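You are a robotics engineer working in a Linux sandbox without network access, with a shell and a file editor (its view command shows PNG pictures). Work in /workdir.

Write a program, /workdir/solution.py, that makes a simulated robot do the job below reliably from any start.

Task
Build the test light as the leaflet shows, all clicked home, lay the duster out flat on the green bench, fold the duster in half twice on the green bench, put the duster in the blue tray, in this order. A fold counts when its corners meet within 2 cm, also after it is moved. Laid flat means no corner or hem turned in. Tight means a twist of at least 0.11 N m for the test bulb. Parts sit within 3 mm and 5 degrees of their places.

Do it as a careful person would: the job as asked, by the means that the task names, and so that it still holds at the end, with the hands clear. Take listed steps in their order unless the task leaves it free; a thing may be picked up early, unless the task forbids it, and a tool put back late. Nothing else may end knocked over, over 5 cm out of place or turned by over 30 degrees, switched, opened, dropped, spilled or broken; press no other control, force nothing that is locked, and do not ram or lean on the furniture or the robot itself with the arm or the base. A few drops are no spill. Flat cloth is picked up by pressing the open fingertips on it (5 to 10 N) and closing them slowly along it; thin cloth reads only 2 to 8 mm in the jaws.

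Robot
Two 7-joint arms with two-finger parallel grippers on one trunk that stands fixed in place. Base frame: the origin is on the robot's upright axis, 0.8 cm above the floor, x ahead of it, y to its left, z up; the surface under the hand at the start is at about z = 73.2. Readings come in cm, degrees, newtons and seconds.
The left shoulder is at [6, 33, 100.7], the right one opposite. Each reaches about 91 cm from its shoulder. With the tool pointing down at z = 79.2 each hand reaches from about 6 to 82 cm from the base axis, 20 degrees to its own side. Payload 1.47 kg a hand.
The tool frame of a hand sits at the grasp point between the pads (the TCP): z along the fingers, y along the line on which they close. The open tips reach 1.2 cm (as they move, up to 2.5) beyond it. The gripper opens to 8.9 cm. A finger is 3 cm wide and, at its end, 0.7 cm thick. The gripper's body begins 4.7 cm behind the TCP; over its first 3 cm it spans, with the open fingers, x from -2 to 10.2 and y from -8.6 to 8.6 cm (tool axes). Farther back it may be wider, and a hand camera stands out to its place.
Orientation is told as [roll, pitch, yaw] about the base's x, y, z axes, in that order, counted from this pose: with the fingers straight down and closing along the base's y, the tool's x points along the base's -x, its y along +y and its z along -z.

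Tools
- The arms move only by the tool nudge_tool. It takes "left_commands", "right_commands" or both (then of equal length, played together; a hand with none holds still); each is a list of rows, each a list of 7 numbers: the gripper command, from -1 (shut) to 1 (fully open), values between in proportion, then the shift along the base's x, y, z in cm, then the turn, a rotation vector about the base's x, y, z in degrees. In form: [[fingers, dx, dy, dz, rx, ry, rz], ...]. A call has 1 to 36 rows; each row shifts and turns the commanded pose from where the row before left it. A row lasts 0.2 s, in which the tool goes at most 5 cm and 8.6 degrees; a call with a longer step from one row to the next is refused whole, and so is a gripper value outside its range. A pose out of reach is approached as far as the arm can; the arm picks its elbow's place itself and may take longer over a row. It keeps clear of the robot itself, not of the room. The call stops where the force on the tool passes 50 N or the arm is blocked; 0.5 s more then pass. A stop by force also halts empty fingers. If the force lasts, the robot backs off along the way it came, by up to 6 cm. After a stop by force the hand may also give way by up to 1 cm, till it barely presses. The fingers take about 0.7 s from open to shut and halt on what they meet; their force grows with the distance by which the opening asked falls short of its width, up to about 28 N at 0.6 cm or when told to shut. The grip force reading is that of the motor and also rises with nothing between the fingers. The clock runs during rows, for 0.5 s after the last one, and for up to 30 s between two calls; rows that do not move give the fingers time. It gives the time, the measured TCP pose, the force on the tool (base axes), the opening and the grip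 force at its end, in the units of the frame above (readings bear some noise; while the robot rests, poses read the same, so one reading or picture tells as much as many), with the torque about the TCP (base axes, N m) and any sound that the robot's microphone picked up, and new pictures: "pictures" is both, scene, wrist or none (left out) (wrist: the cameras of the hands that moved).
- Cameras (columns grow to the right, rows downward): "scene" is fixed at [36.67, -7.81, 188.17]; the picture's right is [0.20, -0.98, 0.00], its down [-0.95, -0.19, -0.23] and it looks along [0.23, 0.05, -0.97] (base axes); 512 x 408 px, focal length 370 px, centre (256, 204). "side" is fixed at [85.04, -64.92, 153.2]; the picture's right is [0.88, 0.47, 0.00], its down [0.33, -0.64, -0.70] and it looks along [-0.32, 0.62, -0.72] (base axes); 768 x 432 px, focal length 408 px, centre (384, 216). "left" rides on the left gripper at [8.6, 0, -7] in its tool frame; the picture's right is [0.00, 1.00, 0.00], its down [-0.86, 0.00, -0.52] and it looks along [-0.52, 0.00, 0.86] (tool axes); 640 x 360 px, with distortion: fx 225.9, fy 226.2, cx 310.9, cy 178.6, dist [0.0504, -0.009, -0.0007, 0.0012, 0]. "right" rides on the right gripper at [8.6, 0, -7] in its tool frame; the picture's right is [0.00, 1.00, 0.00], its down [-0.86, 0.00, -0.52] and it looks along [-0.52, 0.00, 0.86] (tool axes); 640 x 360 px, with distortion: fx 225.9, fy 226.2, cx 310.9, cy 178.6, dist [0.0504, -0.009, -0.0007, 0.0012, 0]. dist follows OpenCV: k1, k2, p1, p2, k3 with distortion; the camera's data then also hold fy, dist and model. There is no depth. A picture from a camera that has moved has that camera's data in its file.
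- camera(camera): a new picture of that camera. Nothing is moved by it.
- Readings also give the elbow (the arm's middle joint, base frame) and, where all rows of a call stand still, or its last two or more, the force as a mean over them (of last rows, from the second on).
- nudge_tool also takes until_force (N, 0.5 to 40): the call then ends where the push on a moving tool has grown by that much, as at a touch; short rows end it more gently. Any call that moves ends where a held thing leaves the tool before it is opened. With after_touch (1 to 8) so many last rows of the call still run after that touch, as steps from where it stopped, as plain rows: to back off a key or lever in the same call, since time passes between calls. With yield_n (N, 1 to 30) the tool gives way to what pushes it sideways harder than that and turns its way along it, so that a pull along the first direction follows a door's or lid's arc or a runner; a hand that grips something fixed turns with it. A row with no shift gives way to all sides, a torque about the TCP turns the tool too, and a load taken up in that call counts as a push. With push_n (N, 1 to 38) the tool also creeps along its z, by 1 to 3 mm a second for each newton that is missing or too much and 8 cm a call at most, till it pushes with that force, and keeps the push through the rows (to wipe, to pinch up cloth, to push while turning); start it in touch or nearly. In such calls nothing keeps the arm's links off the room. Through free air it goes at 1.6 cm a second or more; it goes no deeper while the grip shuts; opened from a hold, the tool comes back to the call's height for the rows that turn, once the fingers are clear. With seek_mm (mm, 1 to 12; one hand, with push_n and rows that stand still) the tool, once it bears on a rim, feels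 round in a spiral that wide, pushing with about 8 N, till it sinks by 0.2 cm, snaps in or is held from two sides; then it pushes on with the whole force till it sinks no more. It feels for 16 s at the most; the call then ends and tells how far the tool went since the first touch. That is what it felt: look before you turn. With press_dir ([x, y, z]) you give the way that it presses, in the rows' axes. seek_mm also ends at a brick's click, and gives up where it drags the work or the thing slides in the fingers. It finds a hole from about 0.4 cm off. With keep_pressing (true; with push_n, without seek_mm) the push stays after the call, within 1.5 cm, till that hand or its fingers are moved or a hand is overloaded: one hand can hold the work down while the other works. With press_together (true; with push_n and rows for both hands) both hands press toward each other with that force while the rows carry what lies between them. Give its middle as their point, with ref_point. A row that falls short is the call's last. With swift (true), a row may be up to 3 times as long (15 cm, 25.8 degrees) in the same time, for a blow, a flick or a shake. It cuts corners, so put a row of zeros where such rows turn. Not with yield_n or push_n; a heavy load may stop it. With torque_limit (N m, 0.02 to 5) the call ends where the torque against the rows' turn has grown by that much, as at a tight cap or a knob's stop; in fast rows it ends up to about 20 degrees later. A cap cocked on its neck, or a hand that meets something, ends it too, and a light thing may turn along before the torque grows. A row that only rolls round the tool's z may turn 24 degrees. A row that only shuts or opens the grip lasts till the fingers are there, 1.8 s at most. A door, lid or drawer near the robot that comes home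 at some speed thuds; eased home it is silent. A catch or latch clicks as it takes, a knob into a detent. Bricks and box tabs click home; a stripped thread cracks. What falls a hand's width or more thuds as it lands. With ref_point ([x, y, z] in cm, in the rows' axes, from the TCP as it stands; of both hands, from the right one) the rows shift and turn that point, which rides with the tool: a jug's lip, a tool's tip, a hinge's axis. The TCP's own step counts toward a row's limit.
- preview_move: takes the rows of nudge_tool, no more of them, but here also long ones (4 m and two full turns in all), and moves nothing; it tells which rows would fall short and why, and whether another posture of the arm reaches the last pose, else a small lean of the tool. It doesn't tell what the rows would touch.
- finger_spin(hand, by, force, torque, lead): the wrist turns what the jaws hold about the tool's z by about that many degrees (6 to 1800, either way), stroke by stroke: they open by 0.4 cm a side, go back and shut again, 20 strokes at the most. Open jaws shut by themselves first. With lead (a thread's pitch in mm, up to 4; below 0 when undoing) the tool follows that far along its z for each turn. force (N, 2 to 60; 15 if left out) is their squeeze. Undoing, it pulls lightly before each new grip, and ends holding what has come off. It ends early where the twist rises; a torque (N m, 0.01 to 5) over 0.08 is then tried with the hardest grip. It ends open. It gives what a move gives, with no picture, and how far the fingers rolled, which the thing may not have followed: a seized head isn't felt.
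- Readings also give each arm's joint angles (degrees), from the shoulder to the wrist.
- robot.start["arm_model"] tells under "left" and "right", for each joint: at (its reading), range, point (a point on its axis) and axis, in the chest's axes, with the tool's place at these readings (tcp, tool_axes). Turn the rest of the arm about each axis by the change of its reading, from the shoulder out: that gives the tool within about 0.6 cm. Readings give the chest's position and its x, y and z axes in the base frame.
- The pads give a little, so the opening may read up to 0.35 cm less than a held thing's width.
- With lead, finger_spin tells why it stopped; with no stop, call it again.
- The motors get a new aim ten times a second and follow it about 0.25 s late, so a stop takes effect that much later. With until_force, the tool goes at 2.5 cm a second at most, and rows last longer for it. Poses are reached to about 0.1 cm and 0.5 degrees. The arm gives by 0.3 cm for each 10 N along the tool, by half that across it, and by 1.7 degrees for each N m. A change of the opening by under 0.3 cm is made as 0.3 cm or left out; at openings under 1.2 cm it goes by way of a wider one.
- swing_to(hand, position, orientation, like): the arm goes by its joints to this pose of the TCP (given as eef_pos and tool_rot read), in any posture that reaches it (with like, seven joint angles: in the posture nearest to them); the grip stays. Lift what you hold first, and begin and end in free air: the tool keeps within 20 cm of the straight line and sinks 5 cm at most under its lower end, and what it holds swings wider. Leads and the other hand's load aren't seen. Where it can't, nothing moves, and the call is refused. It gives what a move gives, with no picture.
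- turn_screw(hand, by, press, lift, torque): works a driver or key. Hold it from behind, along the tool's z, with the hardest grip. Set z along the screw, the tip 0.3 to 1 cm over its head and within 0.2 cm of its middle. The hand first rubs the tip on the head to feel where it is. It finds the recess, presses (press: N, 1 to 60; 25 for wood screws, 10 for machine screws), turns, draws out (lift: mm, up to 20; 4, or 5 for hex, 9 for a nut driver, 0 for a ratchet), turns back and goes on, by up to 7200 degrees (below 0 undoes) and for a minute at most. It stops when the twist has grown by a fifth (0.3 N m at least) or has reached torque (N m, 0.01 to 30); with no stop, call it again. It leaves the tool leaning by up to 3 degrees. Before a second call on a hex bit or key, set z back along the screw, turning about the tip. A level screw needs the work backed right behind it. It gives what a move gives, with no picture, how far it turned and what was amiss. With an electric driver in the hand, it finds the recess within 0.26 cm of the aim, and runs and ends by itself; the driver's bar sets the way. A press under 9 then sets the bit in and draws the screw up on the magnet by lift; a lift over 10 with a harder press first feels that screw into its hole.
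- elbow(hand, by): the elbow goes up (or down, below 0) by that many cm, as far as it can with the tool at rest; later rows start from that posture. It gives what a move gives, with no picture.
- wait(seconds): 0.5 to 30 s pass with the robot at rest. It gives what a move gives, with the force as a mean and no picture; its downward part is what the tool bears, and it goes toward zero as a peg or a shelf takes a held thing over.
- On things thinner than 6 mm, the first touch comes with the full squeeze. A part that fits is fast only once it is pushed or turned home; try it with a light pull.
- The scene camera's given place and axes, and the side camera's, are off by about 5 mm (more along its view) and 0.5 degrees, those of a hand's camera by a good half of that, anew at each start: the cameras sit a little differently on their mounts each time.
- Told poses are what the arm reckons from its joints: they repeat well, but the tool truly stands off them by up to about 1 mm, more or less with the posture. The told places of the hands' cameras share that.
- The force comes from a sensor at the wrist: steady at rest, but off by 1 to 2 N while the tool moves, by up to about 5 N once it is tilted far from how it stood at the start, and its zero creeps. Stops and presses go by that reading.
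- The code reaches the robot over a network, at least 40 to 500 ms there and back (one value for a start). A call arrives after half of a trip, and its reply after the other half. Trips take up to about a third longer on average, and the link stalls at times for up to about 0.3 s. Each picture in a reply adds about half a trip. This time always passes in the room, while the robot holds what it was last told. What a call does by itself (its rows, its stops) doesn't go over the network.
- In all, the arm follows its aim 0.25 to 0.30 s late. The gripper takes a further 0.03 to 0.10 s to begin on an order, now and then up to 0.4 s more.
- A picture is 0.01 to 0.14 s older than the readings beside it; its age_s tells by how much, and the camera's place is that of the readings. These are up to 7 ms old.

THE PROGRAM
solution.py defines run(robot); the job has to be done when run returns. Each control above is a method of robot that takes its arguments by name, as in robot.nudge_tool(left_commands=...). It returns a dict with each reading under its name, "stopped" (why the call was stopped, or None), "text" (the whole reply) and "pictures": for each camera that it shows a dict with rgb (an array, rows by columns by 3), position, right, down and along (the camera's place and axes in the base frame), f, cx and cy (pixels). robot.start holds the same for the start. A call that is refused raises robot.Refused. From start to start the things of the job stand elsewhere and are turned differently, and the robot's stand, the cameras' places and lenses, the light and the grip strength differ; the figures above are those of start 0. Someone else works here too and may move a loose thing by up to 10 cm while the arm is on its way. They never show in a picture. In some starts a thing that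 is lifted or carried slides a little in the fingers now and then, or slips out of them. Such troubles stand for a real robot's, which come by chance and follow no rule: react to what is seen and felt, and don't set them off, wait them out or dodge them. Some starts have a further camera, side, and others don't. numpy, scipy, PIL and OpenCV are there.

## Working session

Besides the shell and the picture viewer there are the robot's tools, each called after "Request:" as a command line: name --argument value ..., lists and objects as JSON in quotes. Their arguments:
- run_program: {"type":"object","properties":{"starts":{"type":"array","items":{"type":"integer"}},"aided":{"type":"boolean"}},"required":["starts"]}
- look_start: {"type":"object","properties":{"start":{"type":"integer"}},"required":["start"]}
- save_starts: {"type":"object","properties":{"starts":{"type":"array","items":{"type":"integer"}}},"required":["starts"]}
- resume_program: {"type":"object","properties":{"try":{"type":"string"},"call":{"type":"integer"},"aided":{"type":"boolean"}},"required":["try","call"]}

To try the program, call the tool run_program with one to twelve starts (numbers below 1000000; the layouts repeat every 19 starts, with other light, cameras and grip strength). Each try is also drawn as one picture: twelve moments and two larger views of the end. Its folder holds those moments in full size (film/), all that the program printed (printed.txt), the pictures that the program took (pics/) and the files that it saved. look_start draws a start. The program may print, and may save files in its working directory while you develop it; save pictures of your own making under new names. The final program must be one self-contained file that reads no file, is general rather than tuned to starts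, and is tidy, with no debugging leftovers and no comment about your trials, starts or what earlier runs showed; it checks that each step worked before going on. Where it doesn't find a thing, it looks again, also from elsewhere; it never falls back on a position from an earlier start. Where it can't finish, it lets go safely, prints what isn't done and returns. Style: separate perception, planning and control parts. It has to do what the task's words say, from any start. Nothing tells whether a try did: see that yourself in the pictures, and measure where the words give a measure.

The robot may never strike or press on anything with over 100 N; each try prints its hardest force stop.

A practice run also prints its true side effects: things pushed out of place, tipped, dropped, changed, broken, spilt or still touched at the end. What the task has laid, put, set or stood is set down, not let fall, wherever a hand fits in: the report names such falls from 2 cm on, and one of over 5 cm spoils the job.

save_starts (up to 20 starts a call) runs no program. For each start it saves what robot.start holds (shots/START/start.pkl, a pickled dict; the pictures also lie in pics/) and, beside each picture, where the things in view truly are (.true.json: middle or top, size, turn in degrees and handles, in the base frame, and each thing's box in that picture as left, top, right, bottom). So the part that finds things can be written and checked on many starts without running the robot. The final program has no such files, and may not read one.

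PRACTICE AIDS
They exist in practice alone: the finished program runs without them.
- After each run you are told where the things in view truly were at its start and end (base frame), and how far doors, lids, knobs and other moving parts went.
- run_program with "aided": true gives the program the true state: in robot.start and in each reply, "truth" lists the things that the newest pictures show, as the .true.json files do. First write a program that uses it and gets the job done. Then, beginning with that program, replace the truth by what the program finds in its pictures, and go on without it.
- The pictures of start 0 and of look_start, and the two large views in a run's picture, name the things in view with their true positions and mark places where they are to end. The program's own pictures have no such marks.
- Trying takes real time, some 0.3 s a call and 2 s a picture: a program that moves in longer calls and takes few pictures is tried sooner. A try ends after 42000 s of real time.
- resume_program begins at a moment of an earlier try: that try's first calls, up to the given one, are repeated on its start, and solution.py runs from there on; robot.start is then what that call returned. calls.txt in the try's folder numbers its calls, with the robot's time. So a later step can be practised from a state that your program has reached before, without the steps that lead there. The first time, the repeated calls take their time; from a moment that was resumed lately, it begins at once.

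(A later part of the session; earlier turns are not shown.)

Request:
run_program --starts '[1,4,7,9,10,11,14,17]' --aided true

```text
start 1: the program ran to its end; ended at 114 s after 33 calls; force stops 0; side effects: none; picture: runs/006_start1/film.png
truly, at the start (base frame, cm): skirt ring middle [32.5, 29.6, 75.0], turned 155.0 degrees; bulb holder middle [39.8, 10.4, 76.1], turned 42.0 degrees; test bulb middle [64.1, 24.6, 75.9], turned -124.0 degrees; switch module middle [37.6, 18.4, 75.2], turned -50.0 degrees; fuse bridge middle [62.9, 5.2, 74.8], turned -92.0 degrees; pilot neon middle [51.8, 34.4, 74.8], turned 148.0 degrees; probe terminal middle [70.4, 7.7, 74.8], turned -98.0 degrees; duster middle [41.4, 54.1, 75.7], its own corners [[33.3, 58.2, 74.1], [37.4, 51.0, 74.2], [43.9, 49.3, 77.6], [49.5, 61.7, 74.3]], 31% lying open; green bench top [61.6, 4.1, 74.1], turned -86.0 degrees; blue tray top [41.5, 76.4, 74.5], turned -86.0 degrees; solder reel middle [49.0, -8.8, 78.4], turned -86.0 degrees; folded beige shorts middle [45.9, -11.6, 76.5], turned -85.0 degrees; folded beige shorts middle [44.2, -13.2, 74.8], turned -87.0 degrees; red tape middle [43.1, -17.7, 78.2], turned -86.0 degrees; dish middle [67.9, -13.5, 75.2], turned -86.0 degrees; blue tray middle [41.5, 76.4, 75.5], turned -86.0 degrees
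truly, at the end (base frame, cm): skirt ring middle [32.5, 29.6, 75.0], turned 155.0 degrees; bulb holder middle [39.8, 10.4, 76.1], turned 42.0 degrees; test bulb middle [64.1, 24.6, 75.9], turned -124.0 degrees; switch module middle [37.6, 18.4, 75.2], turned -50.0 degrees; fuse bridge middle [62.9, 5.2, 74.8], turned -92.0 degrees; pilot neon middle [51.8, 34.4, 74.8], turned 148.0 degrees; probe terminal middle [70.4, 7.7, 74.8], turned -98.0 degrees; duster middle [42.4, 55.5, 75.0], its own corners [[29.7, 54.5, 74.2], [31.3, 60.5, 74.3], [47.7, 41.2, 74.2], [52.2, 63.8, 74.1]], 48% lying open; green bench top [61.6, 4.1, 74.1], turned -86.0 degrees; blue tray top [41.5, 76.4, 74.5], turned -86.0 degrees; red tape middle [43.1, -17.7, 78.2], turned -86.0 degrees; folded beige shorts middle [45.9, -11.6, 76.5], turned -85.0 degrees; solder reel middle [49.0, -8.8, 78.4], turned -86.0 degrees; folded beige shorts middle [44.2, -13.2, 74.8], turned -87.0 degrees; grey shorts middle [54.0, -53.0, 77.4], its own corners (two of the hem, then the upper outer ends) [[49.4, -52.2, 74.2], [51.2, -65.1, 74.2], [61.6, -64.3, 74.6], [63.1, -49.3, 74.3]], the middle of its top edge [56.5, -60.4, 74.2], 18% lying open; dish middle [67.9, -13.5, 75.2], turned -86.0 degrees

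start 4: the program ran to its end; ended at 81 s after 33 calls; force stops 0; side effects: none; picture: runs/006_start4/film.png
truly, at the start (base frame, cm): skirt ring middle [35.9, -24.2, 75.1], turned 78.0 degrees; bulb holder middle [42.2, 2.9, 76.2], turned -35.0 degrees; test bulb middle [66.7, 3.6, 76.2], turned 118.0 degrees; switch module middle [43.8, -22.6, 75.4], turned 171.0 degrees; fuse bridge middle [38.2, -12.1, 74.9], turned -1.0 degrees; pilot neon middle [37.5, -6.5, 74.9], turned 15.0 degrees; probe terminal middle [57.4, -13.9, 74.9], turned 80.0 degrees; duster middle [56.2, 17.5, 76.0], its own corners [[49.1, 25.4, 74.5], [50.8, 15.9, 74.4], [56.4, 13.4, 77.7], [62.1, 22.8, 74.3]], 27% lying open; green bench top [63.7, -33.4, 74.2], turned -93.0 degrees; blue tray top [51.9, 40.6, 74.6], turned -93.0 degrees; solder reel middle [49.6, -44.8, 78.6], turned -93.0 degrees; folded beige shorts middle [46.3, -47.3, 76.7], turned -91.0 degrees; folded beige shorts middle [44.3, -48.7, 75.0], turned -94.0 degrees; red tape middle [42.8, -53.0, 78.4], turned -93.0 degrees; dish middle [67.9, -51.7, 75.3], turned -93.0 degrees
truly, at the end (base frame, cm): skirt ring middle [35.9, -24.2, 75.1], turned 78.0 degrees; bulb holder middle [42.8, 2.2, 76.2], turned -30.0 degrees; test bulb middle [66.6, 3.8, 76.1], turned 121.0 degrees; switch module middle [43.8, -22.6, 75.4], turned 171.0 degrees; fuse bridge middle [38.2, -12.1, 74.9], turned -1.0 degrees; pilot neon middle [37.5, -6.5, 74.9], turned 15.0 degrees; probe terminal middle [57.4, -13.9, 74.9], turned 80.0 degrees; duster middle [47.2, 13.9, 74.9], its own corners [[35.2, 25.5, 74.3], [37.3, 2.0, 75.0], [55.0, -1.0, 74.3], [61.3, 24.5, 74.3]], 80% lying open; green bench top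 [63.7, -33.4, 74.2], turned -93.0 degrees; blue tray top [51.9, 40.6, 74.6], turned -93.0 degrees; solder reel middle [49.6, -44.8, 78.6], turned -93.0 degrees; folded beige shorts middle [46.3, -47.3, 76.7], turned -91.0 degrees; folded beige shorts middle [44.3, -48.7, 75.0], turned -94.0 degrees; red tape middle [42.8, -53.0, 78.4], turned -93.0 degrees; blue tray middle [51.9, 40.6, 75.6], turned -93.0 degrees; dish middle [67.9, -51.7, 75.3], turned -93.0 degrees

start 7: the program ran to its end; ended at 90 s after 33 calls; force stops 0; side effects: none; picture: runs/006_start7/film.png
truly, at the start (base frame, cm): skirt ring middle [37.2, 1.5, 74.5], turned 119.0 degrees; bulb holder middle [36.5, -6.6, 75.6], turned 66.0 degrees; test bulb middle [56.5, -0.3, 75.5], turned -125.0 degrees; switch module middle [43.1, -7.6, 74.8], turned 42.0 degrees; fuse bridge middle [68.3, -15.0, 74.3], turned 59.0 degrees; pilot neon middle [60.3, -22.5, 74.3], turned -152.0 degrees; probe terminal middle [60.8, -13.8, 74.3], turned -110.0 degrees; duster middle [45.6, 19.7, 75.5], its own corners [[35.0, 22.8, 73.7], [42.5, 15.8, 73.7], [50.0, 7.5, 74.9], [48.8, 27.8, 73.8]], 32% lying open; green bench top [67.4, -26.0, 73.6], turned -79.0 degrees; blue tray top [39.1, 43.4, 74.0], turned -79.0 degrees; solder reel middle [56.4, -40.3, 77.9], turned -79.0 degrees; folded beige shorts middle [53.7, -43.4, 76.0], turned -78.0 degrees; folded beige shorts middle [52.1, -45.2, 74.4], turned -81.0 degrees; red tape middle [51.6, -49.8, 77.8], turned -79.0 degrees; dish middle [75.7, -42.7, 74.7], turned -79.0 degrees; blue tray middle [39.1, 43.4, 75.0], turned -79.0 degrees
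truly, at the end (base frame, cm): skirt ring middle [41.6, -2.1, 74.5], turned 137.0 degrees; bulb holder middle [36.5, -6.6, 75.6], turned 66.0 degrees; test bulb middle [56.5, -0.3, 75.5], turned -125.0 degrees; switch module middle [43.1, -7.6, 74.8], turned 42.0 degrees; fuse bridge middle [68.3, -15.0, 74.3], turned 59.0 degrees; pilot neon middle [60.3, -22.5, 74.3], turned -152.0 degrees; probe terminal middle [60.8, -13.8, 74.3], turned -110.0 degrees; duster middle [42.4, 17.0, 73.8], its own corners [[26.6, 27.4, 74.9], [32.9, 2.2, 74.4], [58.2, 6.6, 75.1], [50.6, 30.2, 74.4]], 93% lying open; green bench top [67.4, -26.0, 73.6], turned -79.0 degrees; blue tray top [39.1, 43.4, 74.0], turned -79.0 degrees; solder reel middle [56.4, -40.3, 77.9], turned -79.0 degrees; folded beige shorts middle [53.7, -43.4, 76.0], turned -78.0 degrees; folded beige shorts middle [52.1, -45.2, 74.4], turned -81.0 degrees; red tape middle [51.6, -49.8, 77.8], turned -79.0 degrees; blue tray middle [39.1, 43.4, 75.0], turned -79.0 degrees

start 9: the program ran to its end; ended at 100 s after 33 calls; force stops 0; side effects: none; picture: runs/006_start9/film.png
truly, at the start (base frame, cm): skirt ring middle [46.0, -1.6, 74.7], turned -144.0 degrees; bulb holder middle [36.9, -9.4, 75.8], turned 153.0 degrees; test bulb middle [67.5, -9.0, 75.7], turned -64.0 degrees; switch module middle [44.0, 12.4, 74.9], turned -145.0 degrees; fuse bridge middle [73.1, -0.4, 74.5], turned 132.0 degrees; pilot neon middle [60.5, -20.3, 74.5], turned 128.0 degrees; probe terminal middle [68.5, -22.6, 74.5], turned 56.0 degrees; duster middle [60.7, 22.8, 75.7], its own corners [[53.8, 29.5, 74.6], [56.8, 21.3, 74.1], [60.6, 17.7, 77.3], [65.5, 29.3, 73.9]], 26% lying open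; green bench top [63.3, -26.4, 73.8], turned -104.0 degrees; blue tray top [66.3, 48.5, 74.2], turned -104.0 degrees; solder reel middle [47.3, -34.9, 78.1], turned -104.0 degrees; folded beige shorts middle [43.5, -36.6, 76.2], turned -103.0 degrees; red tape middle [39.0, -41.6, 78.0], turned -104.0 degrees; folded beige shorts middle [41.4, -37.6, 74.6], turned -105.0 degrees
truly, at the end (base frame, cm): skirt ring middle [46.0, -1.6, 74.7], turned -144.0 degrees; bulb holder middle [36.9, -9.4, 75.8], turned 153.0 degrees; test bulb middle [67.5, -9.0, 75.7], turned -64.0 degrees; switch module middle [43.5, 11.5, 74.9], turned -143.0 degrees; fuse bridge middle [73.1, -0.4, 74.5], turned 132.0 degrees; pilot neon middle [60.5, -20.3, 74.5], turned 128.0 degrees; probe terminal middle [68.5, -22.6, 74.5], turned 56.0 degrees; duster middle [51.8, 19.9, 74.9], its own corners [[59.1, 30.9, 73.9], [51.1, 25.1, 73.9], [45.3, 11.0, 73.9], [59.8, 10.7, 73.9]], 40% lying open; green bench top [63.3, -26.4, 73.8], turned -104.0 degrees; blue tray top [66.3, 48.5, 74.2], turned -104.0 degrees; solder reel middle [47.3, -34.9, 78.1], turned -104.0 degrees; folded beige shorts middle [43.5, -36.6, 76.2], turned -103.0 degrees; red tape middle [39.0, -41.6, 78.0], turned -104.0 degrees; folded beige shorts middle [41.4, -37.6, 74.6], turned -105.0 degrees; dish middle [63.9, -45.1, 74.9], turned -104.0 degrees; blue tray middle [66.3, 48.5, 75.2], turned -104.0 degrees

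start 10: the program ran to its end; ended at 107 s after 33 calls; force stops 0; side effects: none; picture: runs/006_start10/film.png
truly, at the start (base frame, cm): skirt ring middle [42.9, -14.4, 73.9], turned -165.0 degrees; bulb holder middle [73.3, -5.7, 75.0], turned 55.0 degrees; test bulb middle [46.6, 0.5, 75.0], turned 160.0 degrees; switch module middle [69.5, -13.2, 74.2], turned 115.0 degrees; fuse bridge middle [62.4, 3.1, 73.7], turned 36.0 degrees; pilot neon middle [49.5, -9.0, 73.7], turned 156.0 degrees; probe terminal middle [60.5, -23.7, 73.7], turned 92.0 degrees; duster middle [54.9, 20.9, 74.7], its own corners [[49.1, 29.4, 73.1], [50.1, 19.6, 73.2], [55.7, 14.1, 75.4], [60.2, 25.5, 73.1]], 30% lying open; green bench top [65.2, -29.4, 73.0], turned -98.0 degrees; blue tray top [61.2, 45.5, 73.4], turned -98.0 degrees; solder reel middle [50.1, -39.3, 77.4], turned -98.0 degrees; folded beige shorts middle [46.5, -41.3, 75.4], turned -97.0 degrees; folded beige shorts middle [44.5, -42.5, 73.8], turned -100.0 degrees; leaflet middle [89.4, -8.0, 86.3], turned -93.0 degrees; red tape middle [42.4, -46.7, 77.2], turned -98.0 degrees; dish middle [67.5, -47.9, 74.1], turned -98.0 degrees
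truly, at the end (base frame, cm): skirt ring middle [42.9, -14.4, 73.9], turned -165.0 degrees; bulb holder middle [73.3, -5.7, 75.0], turned 55.0 degrees; test bulb middle [46.6, 0.5, 75.0], turned 160.0 degrees; switch module middle [69.5, -13.2, 74.2], turned 115.0 degrees; fuse bridge middle [62.5, 2.8, 73.7], turned 32.0 degrees; pilot neon middle [49.5, -9.0, 73.7], turned 156.0 degrees; probe terminal middle [60.5, -23.7, 73.7], turned 92.0 degrees; duster middle [56.0, 18.0, 73.5], its own corners [[43.7, 25.5, 73.1], [41.7, 8.7, 73.9], [67.4, 3.5, 73.6], [68.9, 29.2, 73.9]], 83% lying open; green bench top [65.2, -29.4, 73.0], turned -98.0 degrees; blue tray top [61.2, 45.5, 73.4], turned -98.0 degrees; solder reel middle [50.1, -39.3, 77.4], turned -98.0 degrees; folded beige shorts middle [46.5, -41.3, 75.4], turned -97.0 degrees; red tape middle [42.4, -46.7, 77.2], turned -98.0 degrees; folded beige shorts middle [44.5, -42.5, 73.8], turned -100.0 degrees; blue tray middle [61.2, 45.5, 74.4], turned -98.0 degrees; dish middle [67.5, -47.9, 74.1], turned -98.0 degrees

start 11: the program ran to its end; ended at 91 s after 33 calls; force stops 0; side effects: none; picture: runs/006_start11/film.png
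truly, at the start (base frame, cm): skirt ring middle [35.9, -21.2, 75.3], turned 96.0 degrees; bulb holder middle [44.4, -2.1, 76.4], turned -153.0 degrees; test bulb middle [34.5, -3.5, 76.4], turned 70.0 degrees; switch module middle [68.8, -32.8, 75.6], turned 175.0 degrees; fuse bridge middle [61.7, -29.8, 75.1], turned 31.0 degrees; pilot neon middle [65.5, -24.1, 75.1], turned 109.0 degrees; probe terminal middle [40.8, -16.2, 75.1], turned 130.0 degrees; duster middle [57.9, 16.5, 75.9], its own corners [[50.1, 24.4, 75.3], [51.9, 14.6, 74.6], [54.8, 2.4, 76.8], [66.1, 21.0, 74.5]], 36% lying open; green bench top [59.5, -35.9, 74.4], turned -101.0 degrees; blue tray top [59.2, 39.1, 74.8], turned -101.0 degrees; solder reel middle [43.9, -45.1, 78.8], turned -101.0 degrees; folded beige shorts middle [40.2, -46.9, 76.8], turned -100.0 degrees; folded beige shorts middle [38.0, -48.0, 75.2], turned -103.0 degrees; red tape middle [35.8, -52.1, 78.6], turned -101.0 degrees
truly, at the end (base frame, cm): skirt ring middle [35.9, -21.2, 75.3], turned 96.0 degrees; bulb holder middle [44.4, -2.1, 76.4], turned -153.0 degrees; test bulb middle [34.5, -3.5, 76.4], turned 70.0 degrees; switch module middle [68.8, -32.8, 75.6], turned 175.0 degrees; fuse bridge middle [61.7, -29.8, 75.1], turned 31.0 degrees; pilot neon middle [65.5, -24.1, 75.1], turned 109.0 degrees; probe terminal middle [40.8, -16.2, 75.1], turned 130.0 degrees; duster middle [45.5, 6.3, 75.1], its own corners [[36.9, 21.6, 74.5], [39.2, 0.5, 75.4], [48.4, -5.6, 74.5], [60.5, 10.2, 75.4]], 63% lying open; green bench top [59.5, -35.9, 74.4], turned -101.0 degrees; blue tray top [59.2, 39.1, 74.8], turned -101.0 degrees; solder reel middle [43.9, -45.1, 78.8], turned -101.0 degrees; folded beige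 shorts middle [40.2, -46.9, 76.8], turned -100.0 degrees; folded beige shorts middle [38.0, -48.0, 75.2], turned -103.0 degrees; red tape middle [35.8, -52.1, 78.6], turned -101.0 degrees; blue tray middle [59.2, 39.1, 75.8], turned -101.0 degrees; dish middle [60.8, -54.6, 75.5], turned -101.0 degrees

start 14: the program ran to its end; ended at 88 s after 33 calls; force stops 0; side effects: none; picture: runs/006_start14/film.png
truly, at the start (base frame, cm): skirt ring middle [37.0, -24.7, 75.6], turned 80.0 degrees; bulb holder middle [64.5, -8.6, 76.7], turned -143.0 degrees; test bulb middle [70.1, -20.8, 76.6], turned 147.0 degrees; switch module middle [44.7, -21.5, 75.9], turned -136.0 degrees; fuse bridge middle [71.9, -13.7, 75.4], turned -174.0 degrees; pilot neon middle [58.8, -35.2, 75.4], turned -47.0 degrees; probe terminal middle [67.3, -30.9, 75.4], turned -88.0 degrees; duster middle [55.6, 7.5, 76.3], its own corners [[47.0, 13.5, 74.8], [50.4, 4.1, 74.8], [54.2, -4.2, 76.1], [63.9, 14.2, 74.8]], 32% lying open; green bench top [65.5, -41.6, 74.7], turned -94.0 degrees; blue tray top [55.8, 32.8, 75.1], turned -94.0 degrees; solder reel middle [51.2, -52.6, 79.1], turned -94.0 degrees; folded beige shorts middle [47.7, -55.0, 77.2], turned -93.0 degrees; folded beige shorts middle [45.8, -56.3, 75.5], turned -95.0 degrees; red tape middle [44.1, -60.6, 78.9], turned -94.0 degrees; dish middle [69.2, -59.9, 75.8], turned -94.0 degrees; blue tray middle [55.8, 32.8, 76.1], turned -94.0 degrees
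truly, at the end (base frame, cm): skirt ring middle [37.0, -24.7, 75.6], turned 80.0 degrees; bulb holder middle [66.8, -11.4, 76.7], turned -145.0 degrees; test bulb middle [70.1, -20.8, 76.6], turned 147.0 degrees; switch module middle [44.7, -21.5, 75.9], turned -136.0 degrees; fuse bridge middle [71.9, -13.7, 75.4], turned -174.0 degrees; pilot neon middle [58.8, -35.2, 75.4], turned -47.0 degrees; probe terminal middle [67.3, -30.9, 75.4], turned -88.0 degrees; duster middle [50.9, 5.0, 75.2], its own corners [[41.9, 9.4, 74.8], [39.2, -6.1, 75.6], [64.6, -7.1, 74.9], [61.1, 18.8, 75.5]], 80% lying open; green bench top [65.5, -41.6, 74.7], turned -94.0 degrees; blue tray top [55.8, 32.8, 75.1], turned -94.0 degrees; solder reel middle [51.2, -52.6, 79.1], turned -94.0 degrees; folded beige shorts middle [47.7, -55.0, 77.2], turned -93.0 degrees; folded beige shorts middle [45.8, -56.3, 75.5], turned -95.0 degrees; blue tray middle [55.8, 32.8, 76.1], turned -94.0 degrees; red tape middle [44.1, -60.6, 78.9], turned -94.0 degrees

start 17: the program ran to its end; ended at 109 s after 33 calls; force stops 0; side effects: none; picture: runs/006_start17/film.png
truly, at the start (base frame, cm): skirt ring middle [47.5, -20.7, 75.0], turned -105.0 degrees; bulb holder middle [44.0, -10.1, 76.1], turned 86.0 degrees; test bulb middle [66.4, -5.6, 78.0], turned -78.0 degrees; switch module middle [49.1, -14.3, 75.2], turned -2.0 degrees; fuse bridge middle [70.8, 1.2, 74.8], turned 74.0 degrees; pilot neon middle [49.3, -0.8, 74.8], turned -160.0 degrees; probe terminal middle [47.4, -4.8, 74.8], turned -27.0 degrees; duster middle [58.9, 19.4, 75.6], its own corners [[50.6, 23.6, 74.1], [56.0, 15.1, 74.2], [63.3, 19.4, 76.8], [64.8, 29.7, 74.2]], 29% lying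 open; green bench top [72.4, -30.2, 74.1], turned -90.0 degrees; blue tray top [57.7, 43.3, 74.5], turned -90.0 degrees; solder reel middle [58.9, -42.2, 78.4], turned -90.0 degrees; folded beige shorts middle [55.6, -44.7, 76.5], turned -89.0 degrees; folded beige shorts middle [53.8, -46.2, 74.8], turned -92.0 degrees; red tape middle [52.4, -50.7, 78.2], turned -90.0 degrees; blue tray middle [57.7, 43.3, 75.5], turned -90.0 degrees
truly, at the end (base frame, cm): skirt ring middle [47.5, -20.7, 75.0], turned -105.0 degrees; bulb holder middle [44.0, -10.1, 76.1], turned 86.0 degrees; test bulb middle [66.4, -5.6, 78.0], turned -78.0 degrees; switch module middle [49.1, -14.3, 75.2], turned -2.0 degrees; fuse bridge middle [71.0, 0.8, 74.8], turned 70.0 degrees; pilot neon middle [49.5, -1.4, 74.8], turned -70.0 degrees; probe terminal middle [47.4, -4.8, 74.8], turned -27.0 degrees; duster middle [56.4, 20.3, 74.8], its own corners [[50.2, 29.8, 74.1], [45.1, 13.3, 74.8], [63.9, 4.3, 74.1], [70.1, 29.2, 74.1]], 72% lying open; green bench top [72.4, -30.2, 74.1], turned -90.0 degrees; blue tray top [57.7, 43.3, 74.5], turned -90.0 degrees; solder reel middle [58.9, -42.2, 78.4], turned -90.0 degrees; folded beige shorts middle [55.6, -44.7, 76.5], turned -89.0 degrees; red tape middle [52.4, -50.7, 78.2], turned -90.0 degrees; folded beige shorts middle [53.8, -46.2, 74.8], turned -92.0 degrees; blue tray middle [57.7, 43.3, 75.5], turned -90.0 degrees
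```

```bash
cd /workdir; python3 dev/tops.py 006 0.68; cut -c1-110 runs/006_start7/log.txt; tail -qn1 runs/006*/log.txt | cut -c1-30
```

```text
  10 STOP stopped in row 5 (left hand): the arm was blocked (forearm on something outside); the commanded pose
  10 survey start 12.5 0.32 79.7 [[35.0, 22.8, 73.7], [42.5, 15.8, 73.7], [50.0, 7.5, 74.9], [48.8, 27.8, 73.8
  23 pinch 18.8 0.12 [ 0.1 -0.1  2.6] [0.0, -0.9, 5.8] None
  38 survey c3 w0.1 25.2 0.38 79.3 [[35.0, 22.8, 73.7], [42.5, 15.8, 73.7], [52.1, 7.8, 74.5], [52.2, 30.6, 75
  57 pinch 31.6 0.0 [ 0.1 -0.   2.6] [-0.5, 1.1, 5.5] None
  65 survey c1 w0.0 37.5 0.4 78.9 [[34.8, 21.5, 73.7], [42.8, 14.3, 73.8], [52.0, 7.4, 74.2], [52.1, 30.4, 75.
  89 pinch 44.2 0.17 [ 0.1 -0.   2.8] [0.3, 0.4, 6.3] None
 106 STOP stopped in row 3 (left hand): the arm was blocked (forearm on something outside); the commanded pose
 106 survey c0 w0.2 50.5 0.48 76.9 [[26.4, 27.9, 74.3], [40.2, 14.7, 73.8], [50.7, 8.1, 74.9], [48.9, 32.5, 75
 118 pinch 57.8 0.17 [ 0.1 -0.   2.6] [0.0, -0.6, 5.9] None
 129 survey c2 w0.2 64.1 0.49 76.9 [[29.5, 27.1, 74.2], [41.2, 12.8, 73.8], [56.8, 7.1, 74.6], [50.9, 30.6, 75
 142 pinch 71.3 0.2 [0.1 0.  2.6] [-0.6, -0.5, 5.7] None
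 156 survey c3 w0.2 76.7 0.65 77.6 [[29.1, 28.5, 75.0], [41.3, 12.8, 73.8], [59.0, 10.5, 75.1], [52.5, 33.1, 7
 168 pinch 83.7 0.2 [ 0.1 -0.   2.6] [-0.4, 0.7, 6.0] None
 183 survey c1 w0.2 89.7 0.93 75.1 [[26.6, 27.4, 74.9], [32.9, 2.2, 74.4], [58.2, 6.6, 75.1], [50.6, 30.2, 74.
 244 survey c1 w0.0 113.8 0.48
 251 survey c1 w0.2 106.3 0.83
 177 survey c1 w0.1 91.2 0.63 
 173 survey c1 w0.2 88.0 0.8 7
 240 survey c1 w0.0 109.0 0.72
 159 survey c1 w0.2 80.7 0.8 7
 183 survey c1 w0.2 89.7 0.93 
 289 survey c1 w0.9 100.2 0.4 
```

View /workdir/view/a.png

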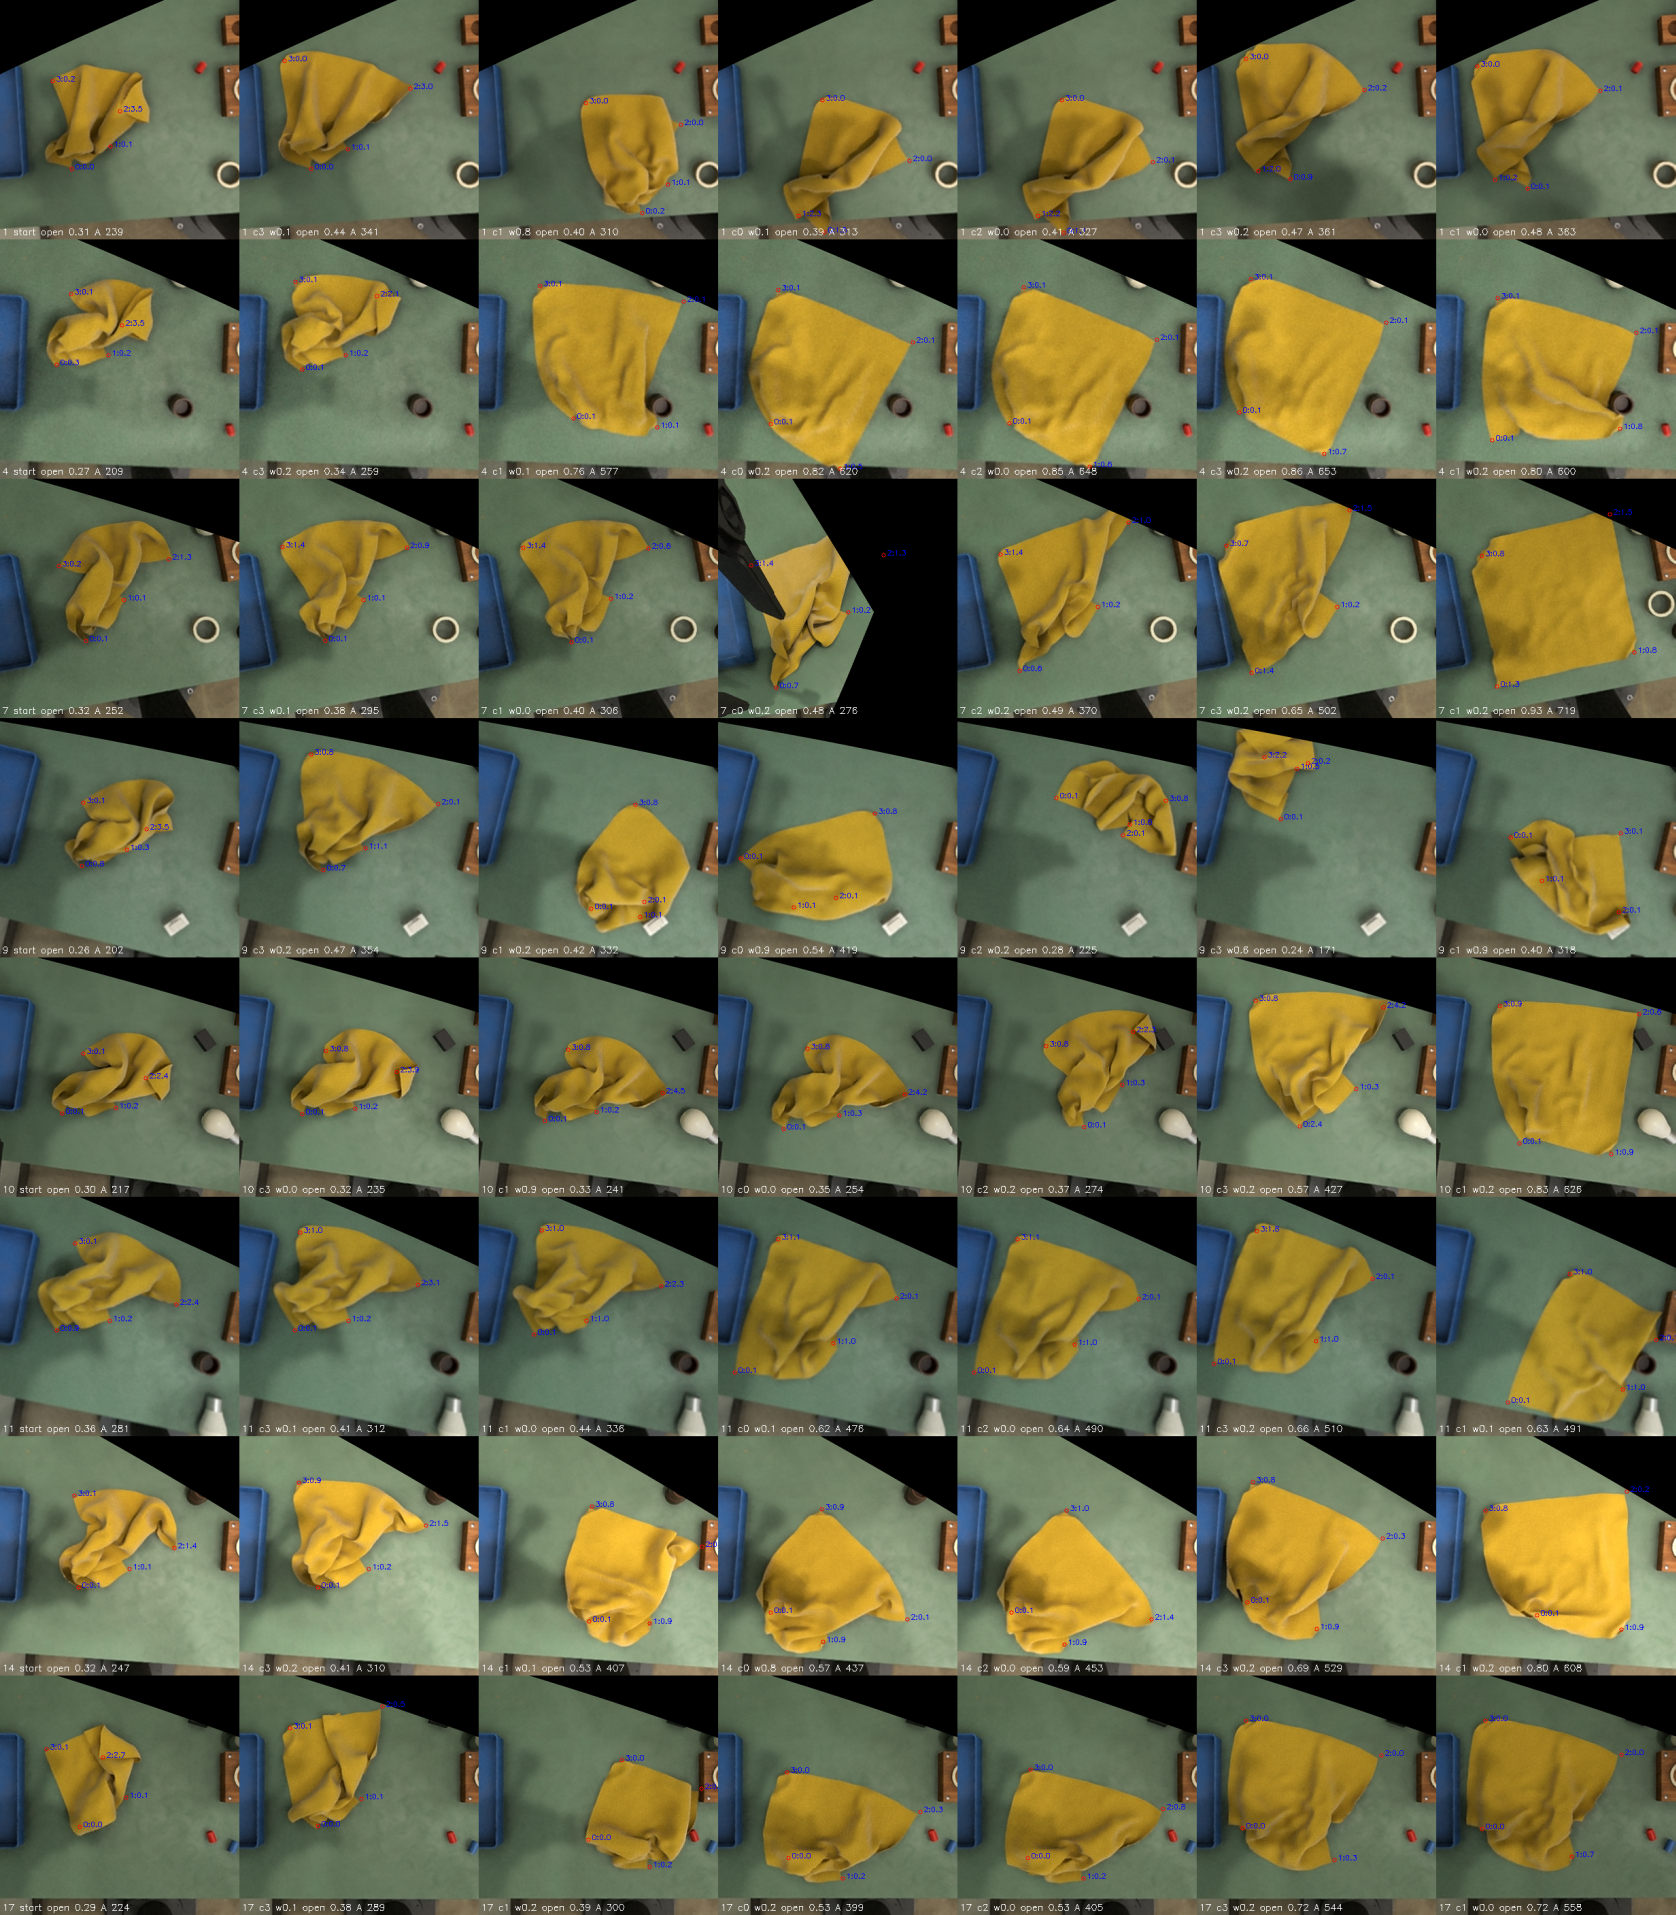

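```bash
cd /workdir && grep -h STOP runs/006*/log.txt | cut -c1-110; grep -c STOP runs/006*/log.txt | tr '\n' ' '; python3 - <<'E'
import cv2,glob,sys
sys.path.insert(0,'dev')
from mont import mont
f=sorted(glob.glob('runs/006_start7/pics/*left.png'))[-1]
i=cv2.imread(f)[0:260,170:470]
fs=sorted(glob.glob('runs/006_start7/film/*.png'))
cv2.imwrite('view/a.png',mont([cv2.resize(i,None,fx=3,fy=3,interpolation=cv2.INTER_CUBIC),mont([cv2.imread(f) for f in [fs[k] for k in (1,2,6,7)]],2,0.9,[fs[k][-10:] for k in (1,2,6,7)])],2))
E
```

```text
 131 STOP stopped in row 4 (left hand): the held thing left the tool; the commanded pose is now the measured o
  10 STOP stopped in row 5 (left hand): the arm was blocked (forearm on something outside); the commanded pose
 106 STOP stopped in row 3 (left hand): the arm was blocked (forearm on something outside); the commanded pose
runs/006_start1/log.txt:0 runs/006_start10/log.txt:1 runs/006_start11/log.txt:0 runs/006_start14/log.txt:0 runs/006_start17/log.txt:0 runs/006_start4/log.txt:0 runs/006_start7/log.txt:2 runs/006_start9/log.txt:0 
```

View /workdir/view/a.png

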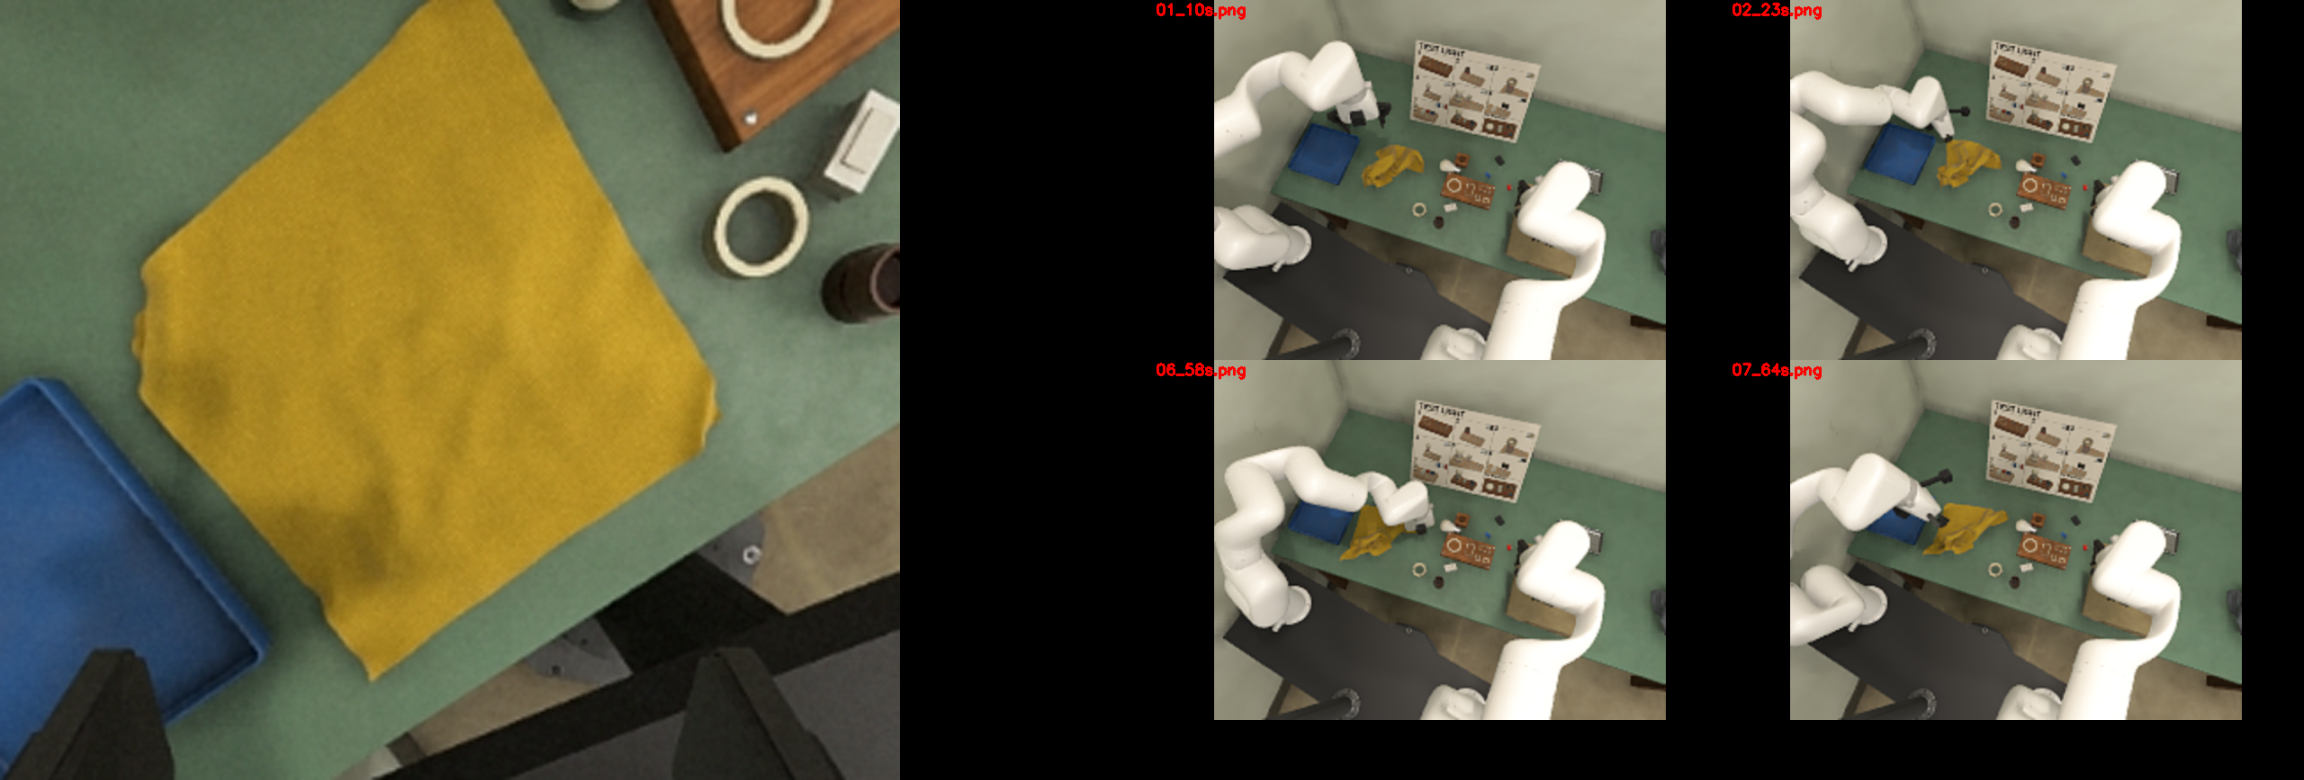

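```bash
cd /workdir
cat >> dev/cl0.py <<'E'
    def spread(s,h,w0,w1,n=5,push=6,**kw):
        rows=[[gcmd(x),0,0,0,0,0,0] for x in [w0]*3+list(np.linspace(w0,w1,n))]; s.g[h]=gcmd(w1)
        s.s=s.r.nudge_tool(**{h+'_commands':rows},push_n=push,**kw); s.upd(s.s)
        log('spread',s.s[h+'_gripper_width'],s.pose(h)[0][2]-s.z,s.s[h+'_wrist_force'],s.s['stopped'])
    def snap(s,h,tag=''):
        r=s.r.camera(camera=h); s.upd(r); im=r['pictures'][h]['rgb'][::-1,::-1,::-1][70:350,189:469]
        im=cv2.resize(im,(352,352),interpolation=cv2.INTER_CUBIC)
        cv2.putText(im,'%s w%.2f'%(tag,s.s[h+'_gripper_width']),(3,345),0,0.5,(255,255,255),1)
        cv2.imwrite('top%02d.png'%s.n,im); s.n+=1; log('snap',tag,s.T['duster']['lies_open'],s.T['duster']['own_corners'])
E
cat dev/base0.py dev/kin0.py dev/cl0.py > solution.py; cat >> solution.py <<'E'
def run(robot):
    c=C(robot); h='left'
    log(c.s['left_joint angles'],c.s['left_elbow'])
    c.s=robot.elbow(hand=h,by=15); log(c.s['left_joint angles'],c.s['left_elbow'])
    ctr=c.o-c.u*16+c.v*46.5
    c.survey(ctr,'start')
    m=c.corners().mean(0)[:2]
    for i in (3,1,2):
        P=c.corners()[i][:2]; inw=unit(m-P); g=P+inw*1.0; R=ori(c.az_for(h,g,inw))
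        c.go(h,[*g,c.z+10],R,5); c.go(h,[*g,c.z+4.5]); c.snap(h,'corner%d'%i)
        c.go(h,[*g,c.z+4.2],w=0.6);c.go(h,[*g,c.z+3.2]); c.spread(h,0.6,5); c.go(h,[*g,c.z+4.5]); c.snap(h,'spread')
        c.go(h,[*g,c.z+10])
    c.survey(ctr,'spread')
    c.pinch(h,m,ori(0)); c.snap(h,'pinch')
    c.go(h,[*m,c.z+4.5]); c.snap(h,'lift')
    c.go(h,[*m,c.z+3]); c.go(h,w=4); c.go(h,[*m,c.z+4.5]); c.snap(h,'open')
    c.go(h,w=2);c.go(h,[*m,c.z+3]); c.spread(h,2,6);  c.go(h,[*m,c.z+4.5]); c.snap(h,'spread')
    c.survey(ctr,'end')
    log(c.s['left_joint angles'],c.s['left_elbow'])
E
```

```text
(no output)
```

Request:
resume_program --try "006_start7" --call 33 --aided true

```text
start 7: the program ran to its end; ended at 154 s after 46 calls; force stops 0; side effects: none; picture: runs/007_start7/film.png
truly, at the start (base frame, cm): skirt ring middle [37.2, 1.5, 74.5], turned 119.0 degrees; bulb holder middle [36.5, -6.6, 75.6], turned 66.0 degrees; test bulb middle [56.5, -0.3, 75.5], turned -125.0 degrees; switch module middle [43.1, -7.6, 74.8], turned 42.0 degrees; fuse bridge middle [68.3, -15.0, 74.3], turned 59.0 degrees; pilot neon middle [60.3, -22.5, 74.3], turned -152.0 degrees; probe terminal middle [60.8, -13.8, 74.3], turned -110.0 degrees; duster middle [45.6, 19.7, 75.5], its own corners [[35.0, 22.8, 73.7], [42.5, 15.8, 73.7], [50.0, 7.5, 74.9], [48.8, 27.8, 73.8]], 32% lying open; green bench top [67.4, -26.0, 73.6], turned -79.0 degrees; blue tray top [39.1, 43.4, 74.0], turned -79.0 degrees; solder reel middle [56.4, -40.3, 77.9], turned -79.0 degrees; folded beige shorts middle [53.7, -43.4, 76.0], turned -78.0 degrees; folded beige shorts middle [52.1, -45.2, 74.4], turned -81.0 degrees; red tape middle [51.6, -49.8, 77.8], turned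 -79.0 degrees; dish middle [75.7, -42.7, 74.7], turned -79.0 degrees; blue tray middle [39.1, 43.4, 75.0], turned -79.0 degrees
truly, at the end (base frame, cm): skirt ring middle [41.6, -2.1, 74.5], turned 137.0 degrees; bulb holder middle [36.5, -6.6, 75.6], turned 66.0 degrees; test bulb middle [56.5, -0.3, 75.5], turned -125.0 degrees; switch module middle [43.1, -7.6, 74.8], turned 42.0 degrees; fuse bridge middle [68.3, -15.0, 74.3], turned 59.0 degrees; pilot neon middle [60.3, -22.5, 74.3], turned -152.0 degrees; probe terminal middle [60.8, -13.8, 74.3], turned -110.0 degrees; duster middle [43.1, 18.5, 73.8], its own corners [[27.2, 28.7, 74.9], [32.8, 3.1, 74.1], [58.9, 7.8, 73.8], [51.8, 32.1, 74.3]], 93% lying open; green bench top [67.4, -26.0, 73.6], turned -79.0 degrees; blue tray top [39.1, 43.4, 74.0], turned -79.0 degrees; solder reel middle [56.4, -40.3, 77.9], turned -79.0 degrees; folded beige shorts middle [53.7, -43.4, 76.0], turned -78.0 degrees; folded beige shorts middle [52.1, -45.2, 74.4], turned -81.0 degrees; red tape middle [51.6, -49.8, 77.8], turned -79.0 degrees; blue tray middle [39.1, 43.4, 75.0], turned -79.0 degrees
```

```bash
cd /workdir; python3 dev/tops.py 007 1; cut -c1-150 runs/007_start7/log.txt | grep -v snap; tail -3 runs/007_start7/calls.txt
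```

```text
 160 [8.0, -42.7, 12.4, 144.7, 11.5, 60.5, -9.9] [-10.1, 34.11, 125.71]
 161 [7.9, -42.5, 12.5, 144.5, 11.3, 60.7, -9.7] [-10.01, 34.1, 125.8]
 162 survey start 91.9 0.93 75.1 [[26.6, 27.4, 74.9], [32.9, 2.2, 74.4], [58.2, 6.6, 75.1], [50.6, 30.2, 74.4]]
 178 spread 4.76 2.460000000000008 [-0.4, 0.4, 6.9] None
 196 spread 4.99 2.4000000000000057 [0.1, -0.4, 4.2] None
 213 spread 5.08 2.3500000000000085 [0.6, 0.0, 4.2] None
 219 STOP stopped in row 6 (left hand): the arm was blocked (forearm on something outside); the commanded pose is now the measured one
 219 survey spread 134.2 0.94 74.9 [[27.2, 28.7, 74.9], [33.2, 2.6, 74.1], [59.2, 8.0, 73.9], [51.9, 32.1, 74.3]]
 231 pinch 140.2 0.2 [ 0.2 -0.1  2.6] [0.3, 0.6, 5.6] None
 259 spread 6.0 2.230000000000004 [-0.9, 0.3, 5.3] None
 264 survey end 154.0 0.93 74.9 [[27.2, 28.7, 74.9], [32.8, 3.1, 74.1], [58.9, 7.8, 73.8], [51.8, 32.1, 74.3]]
 264 [15.9, -41.4, 6.3, 144.5, 5.8, 59.9, -4.8] [-9.1, 36.71, 126.11]
77 152.1 s nudge_tool
78 152.4 s camera
79 154.0 s nudge_tool
```

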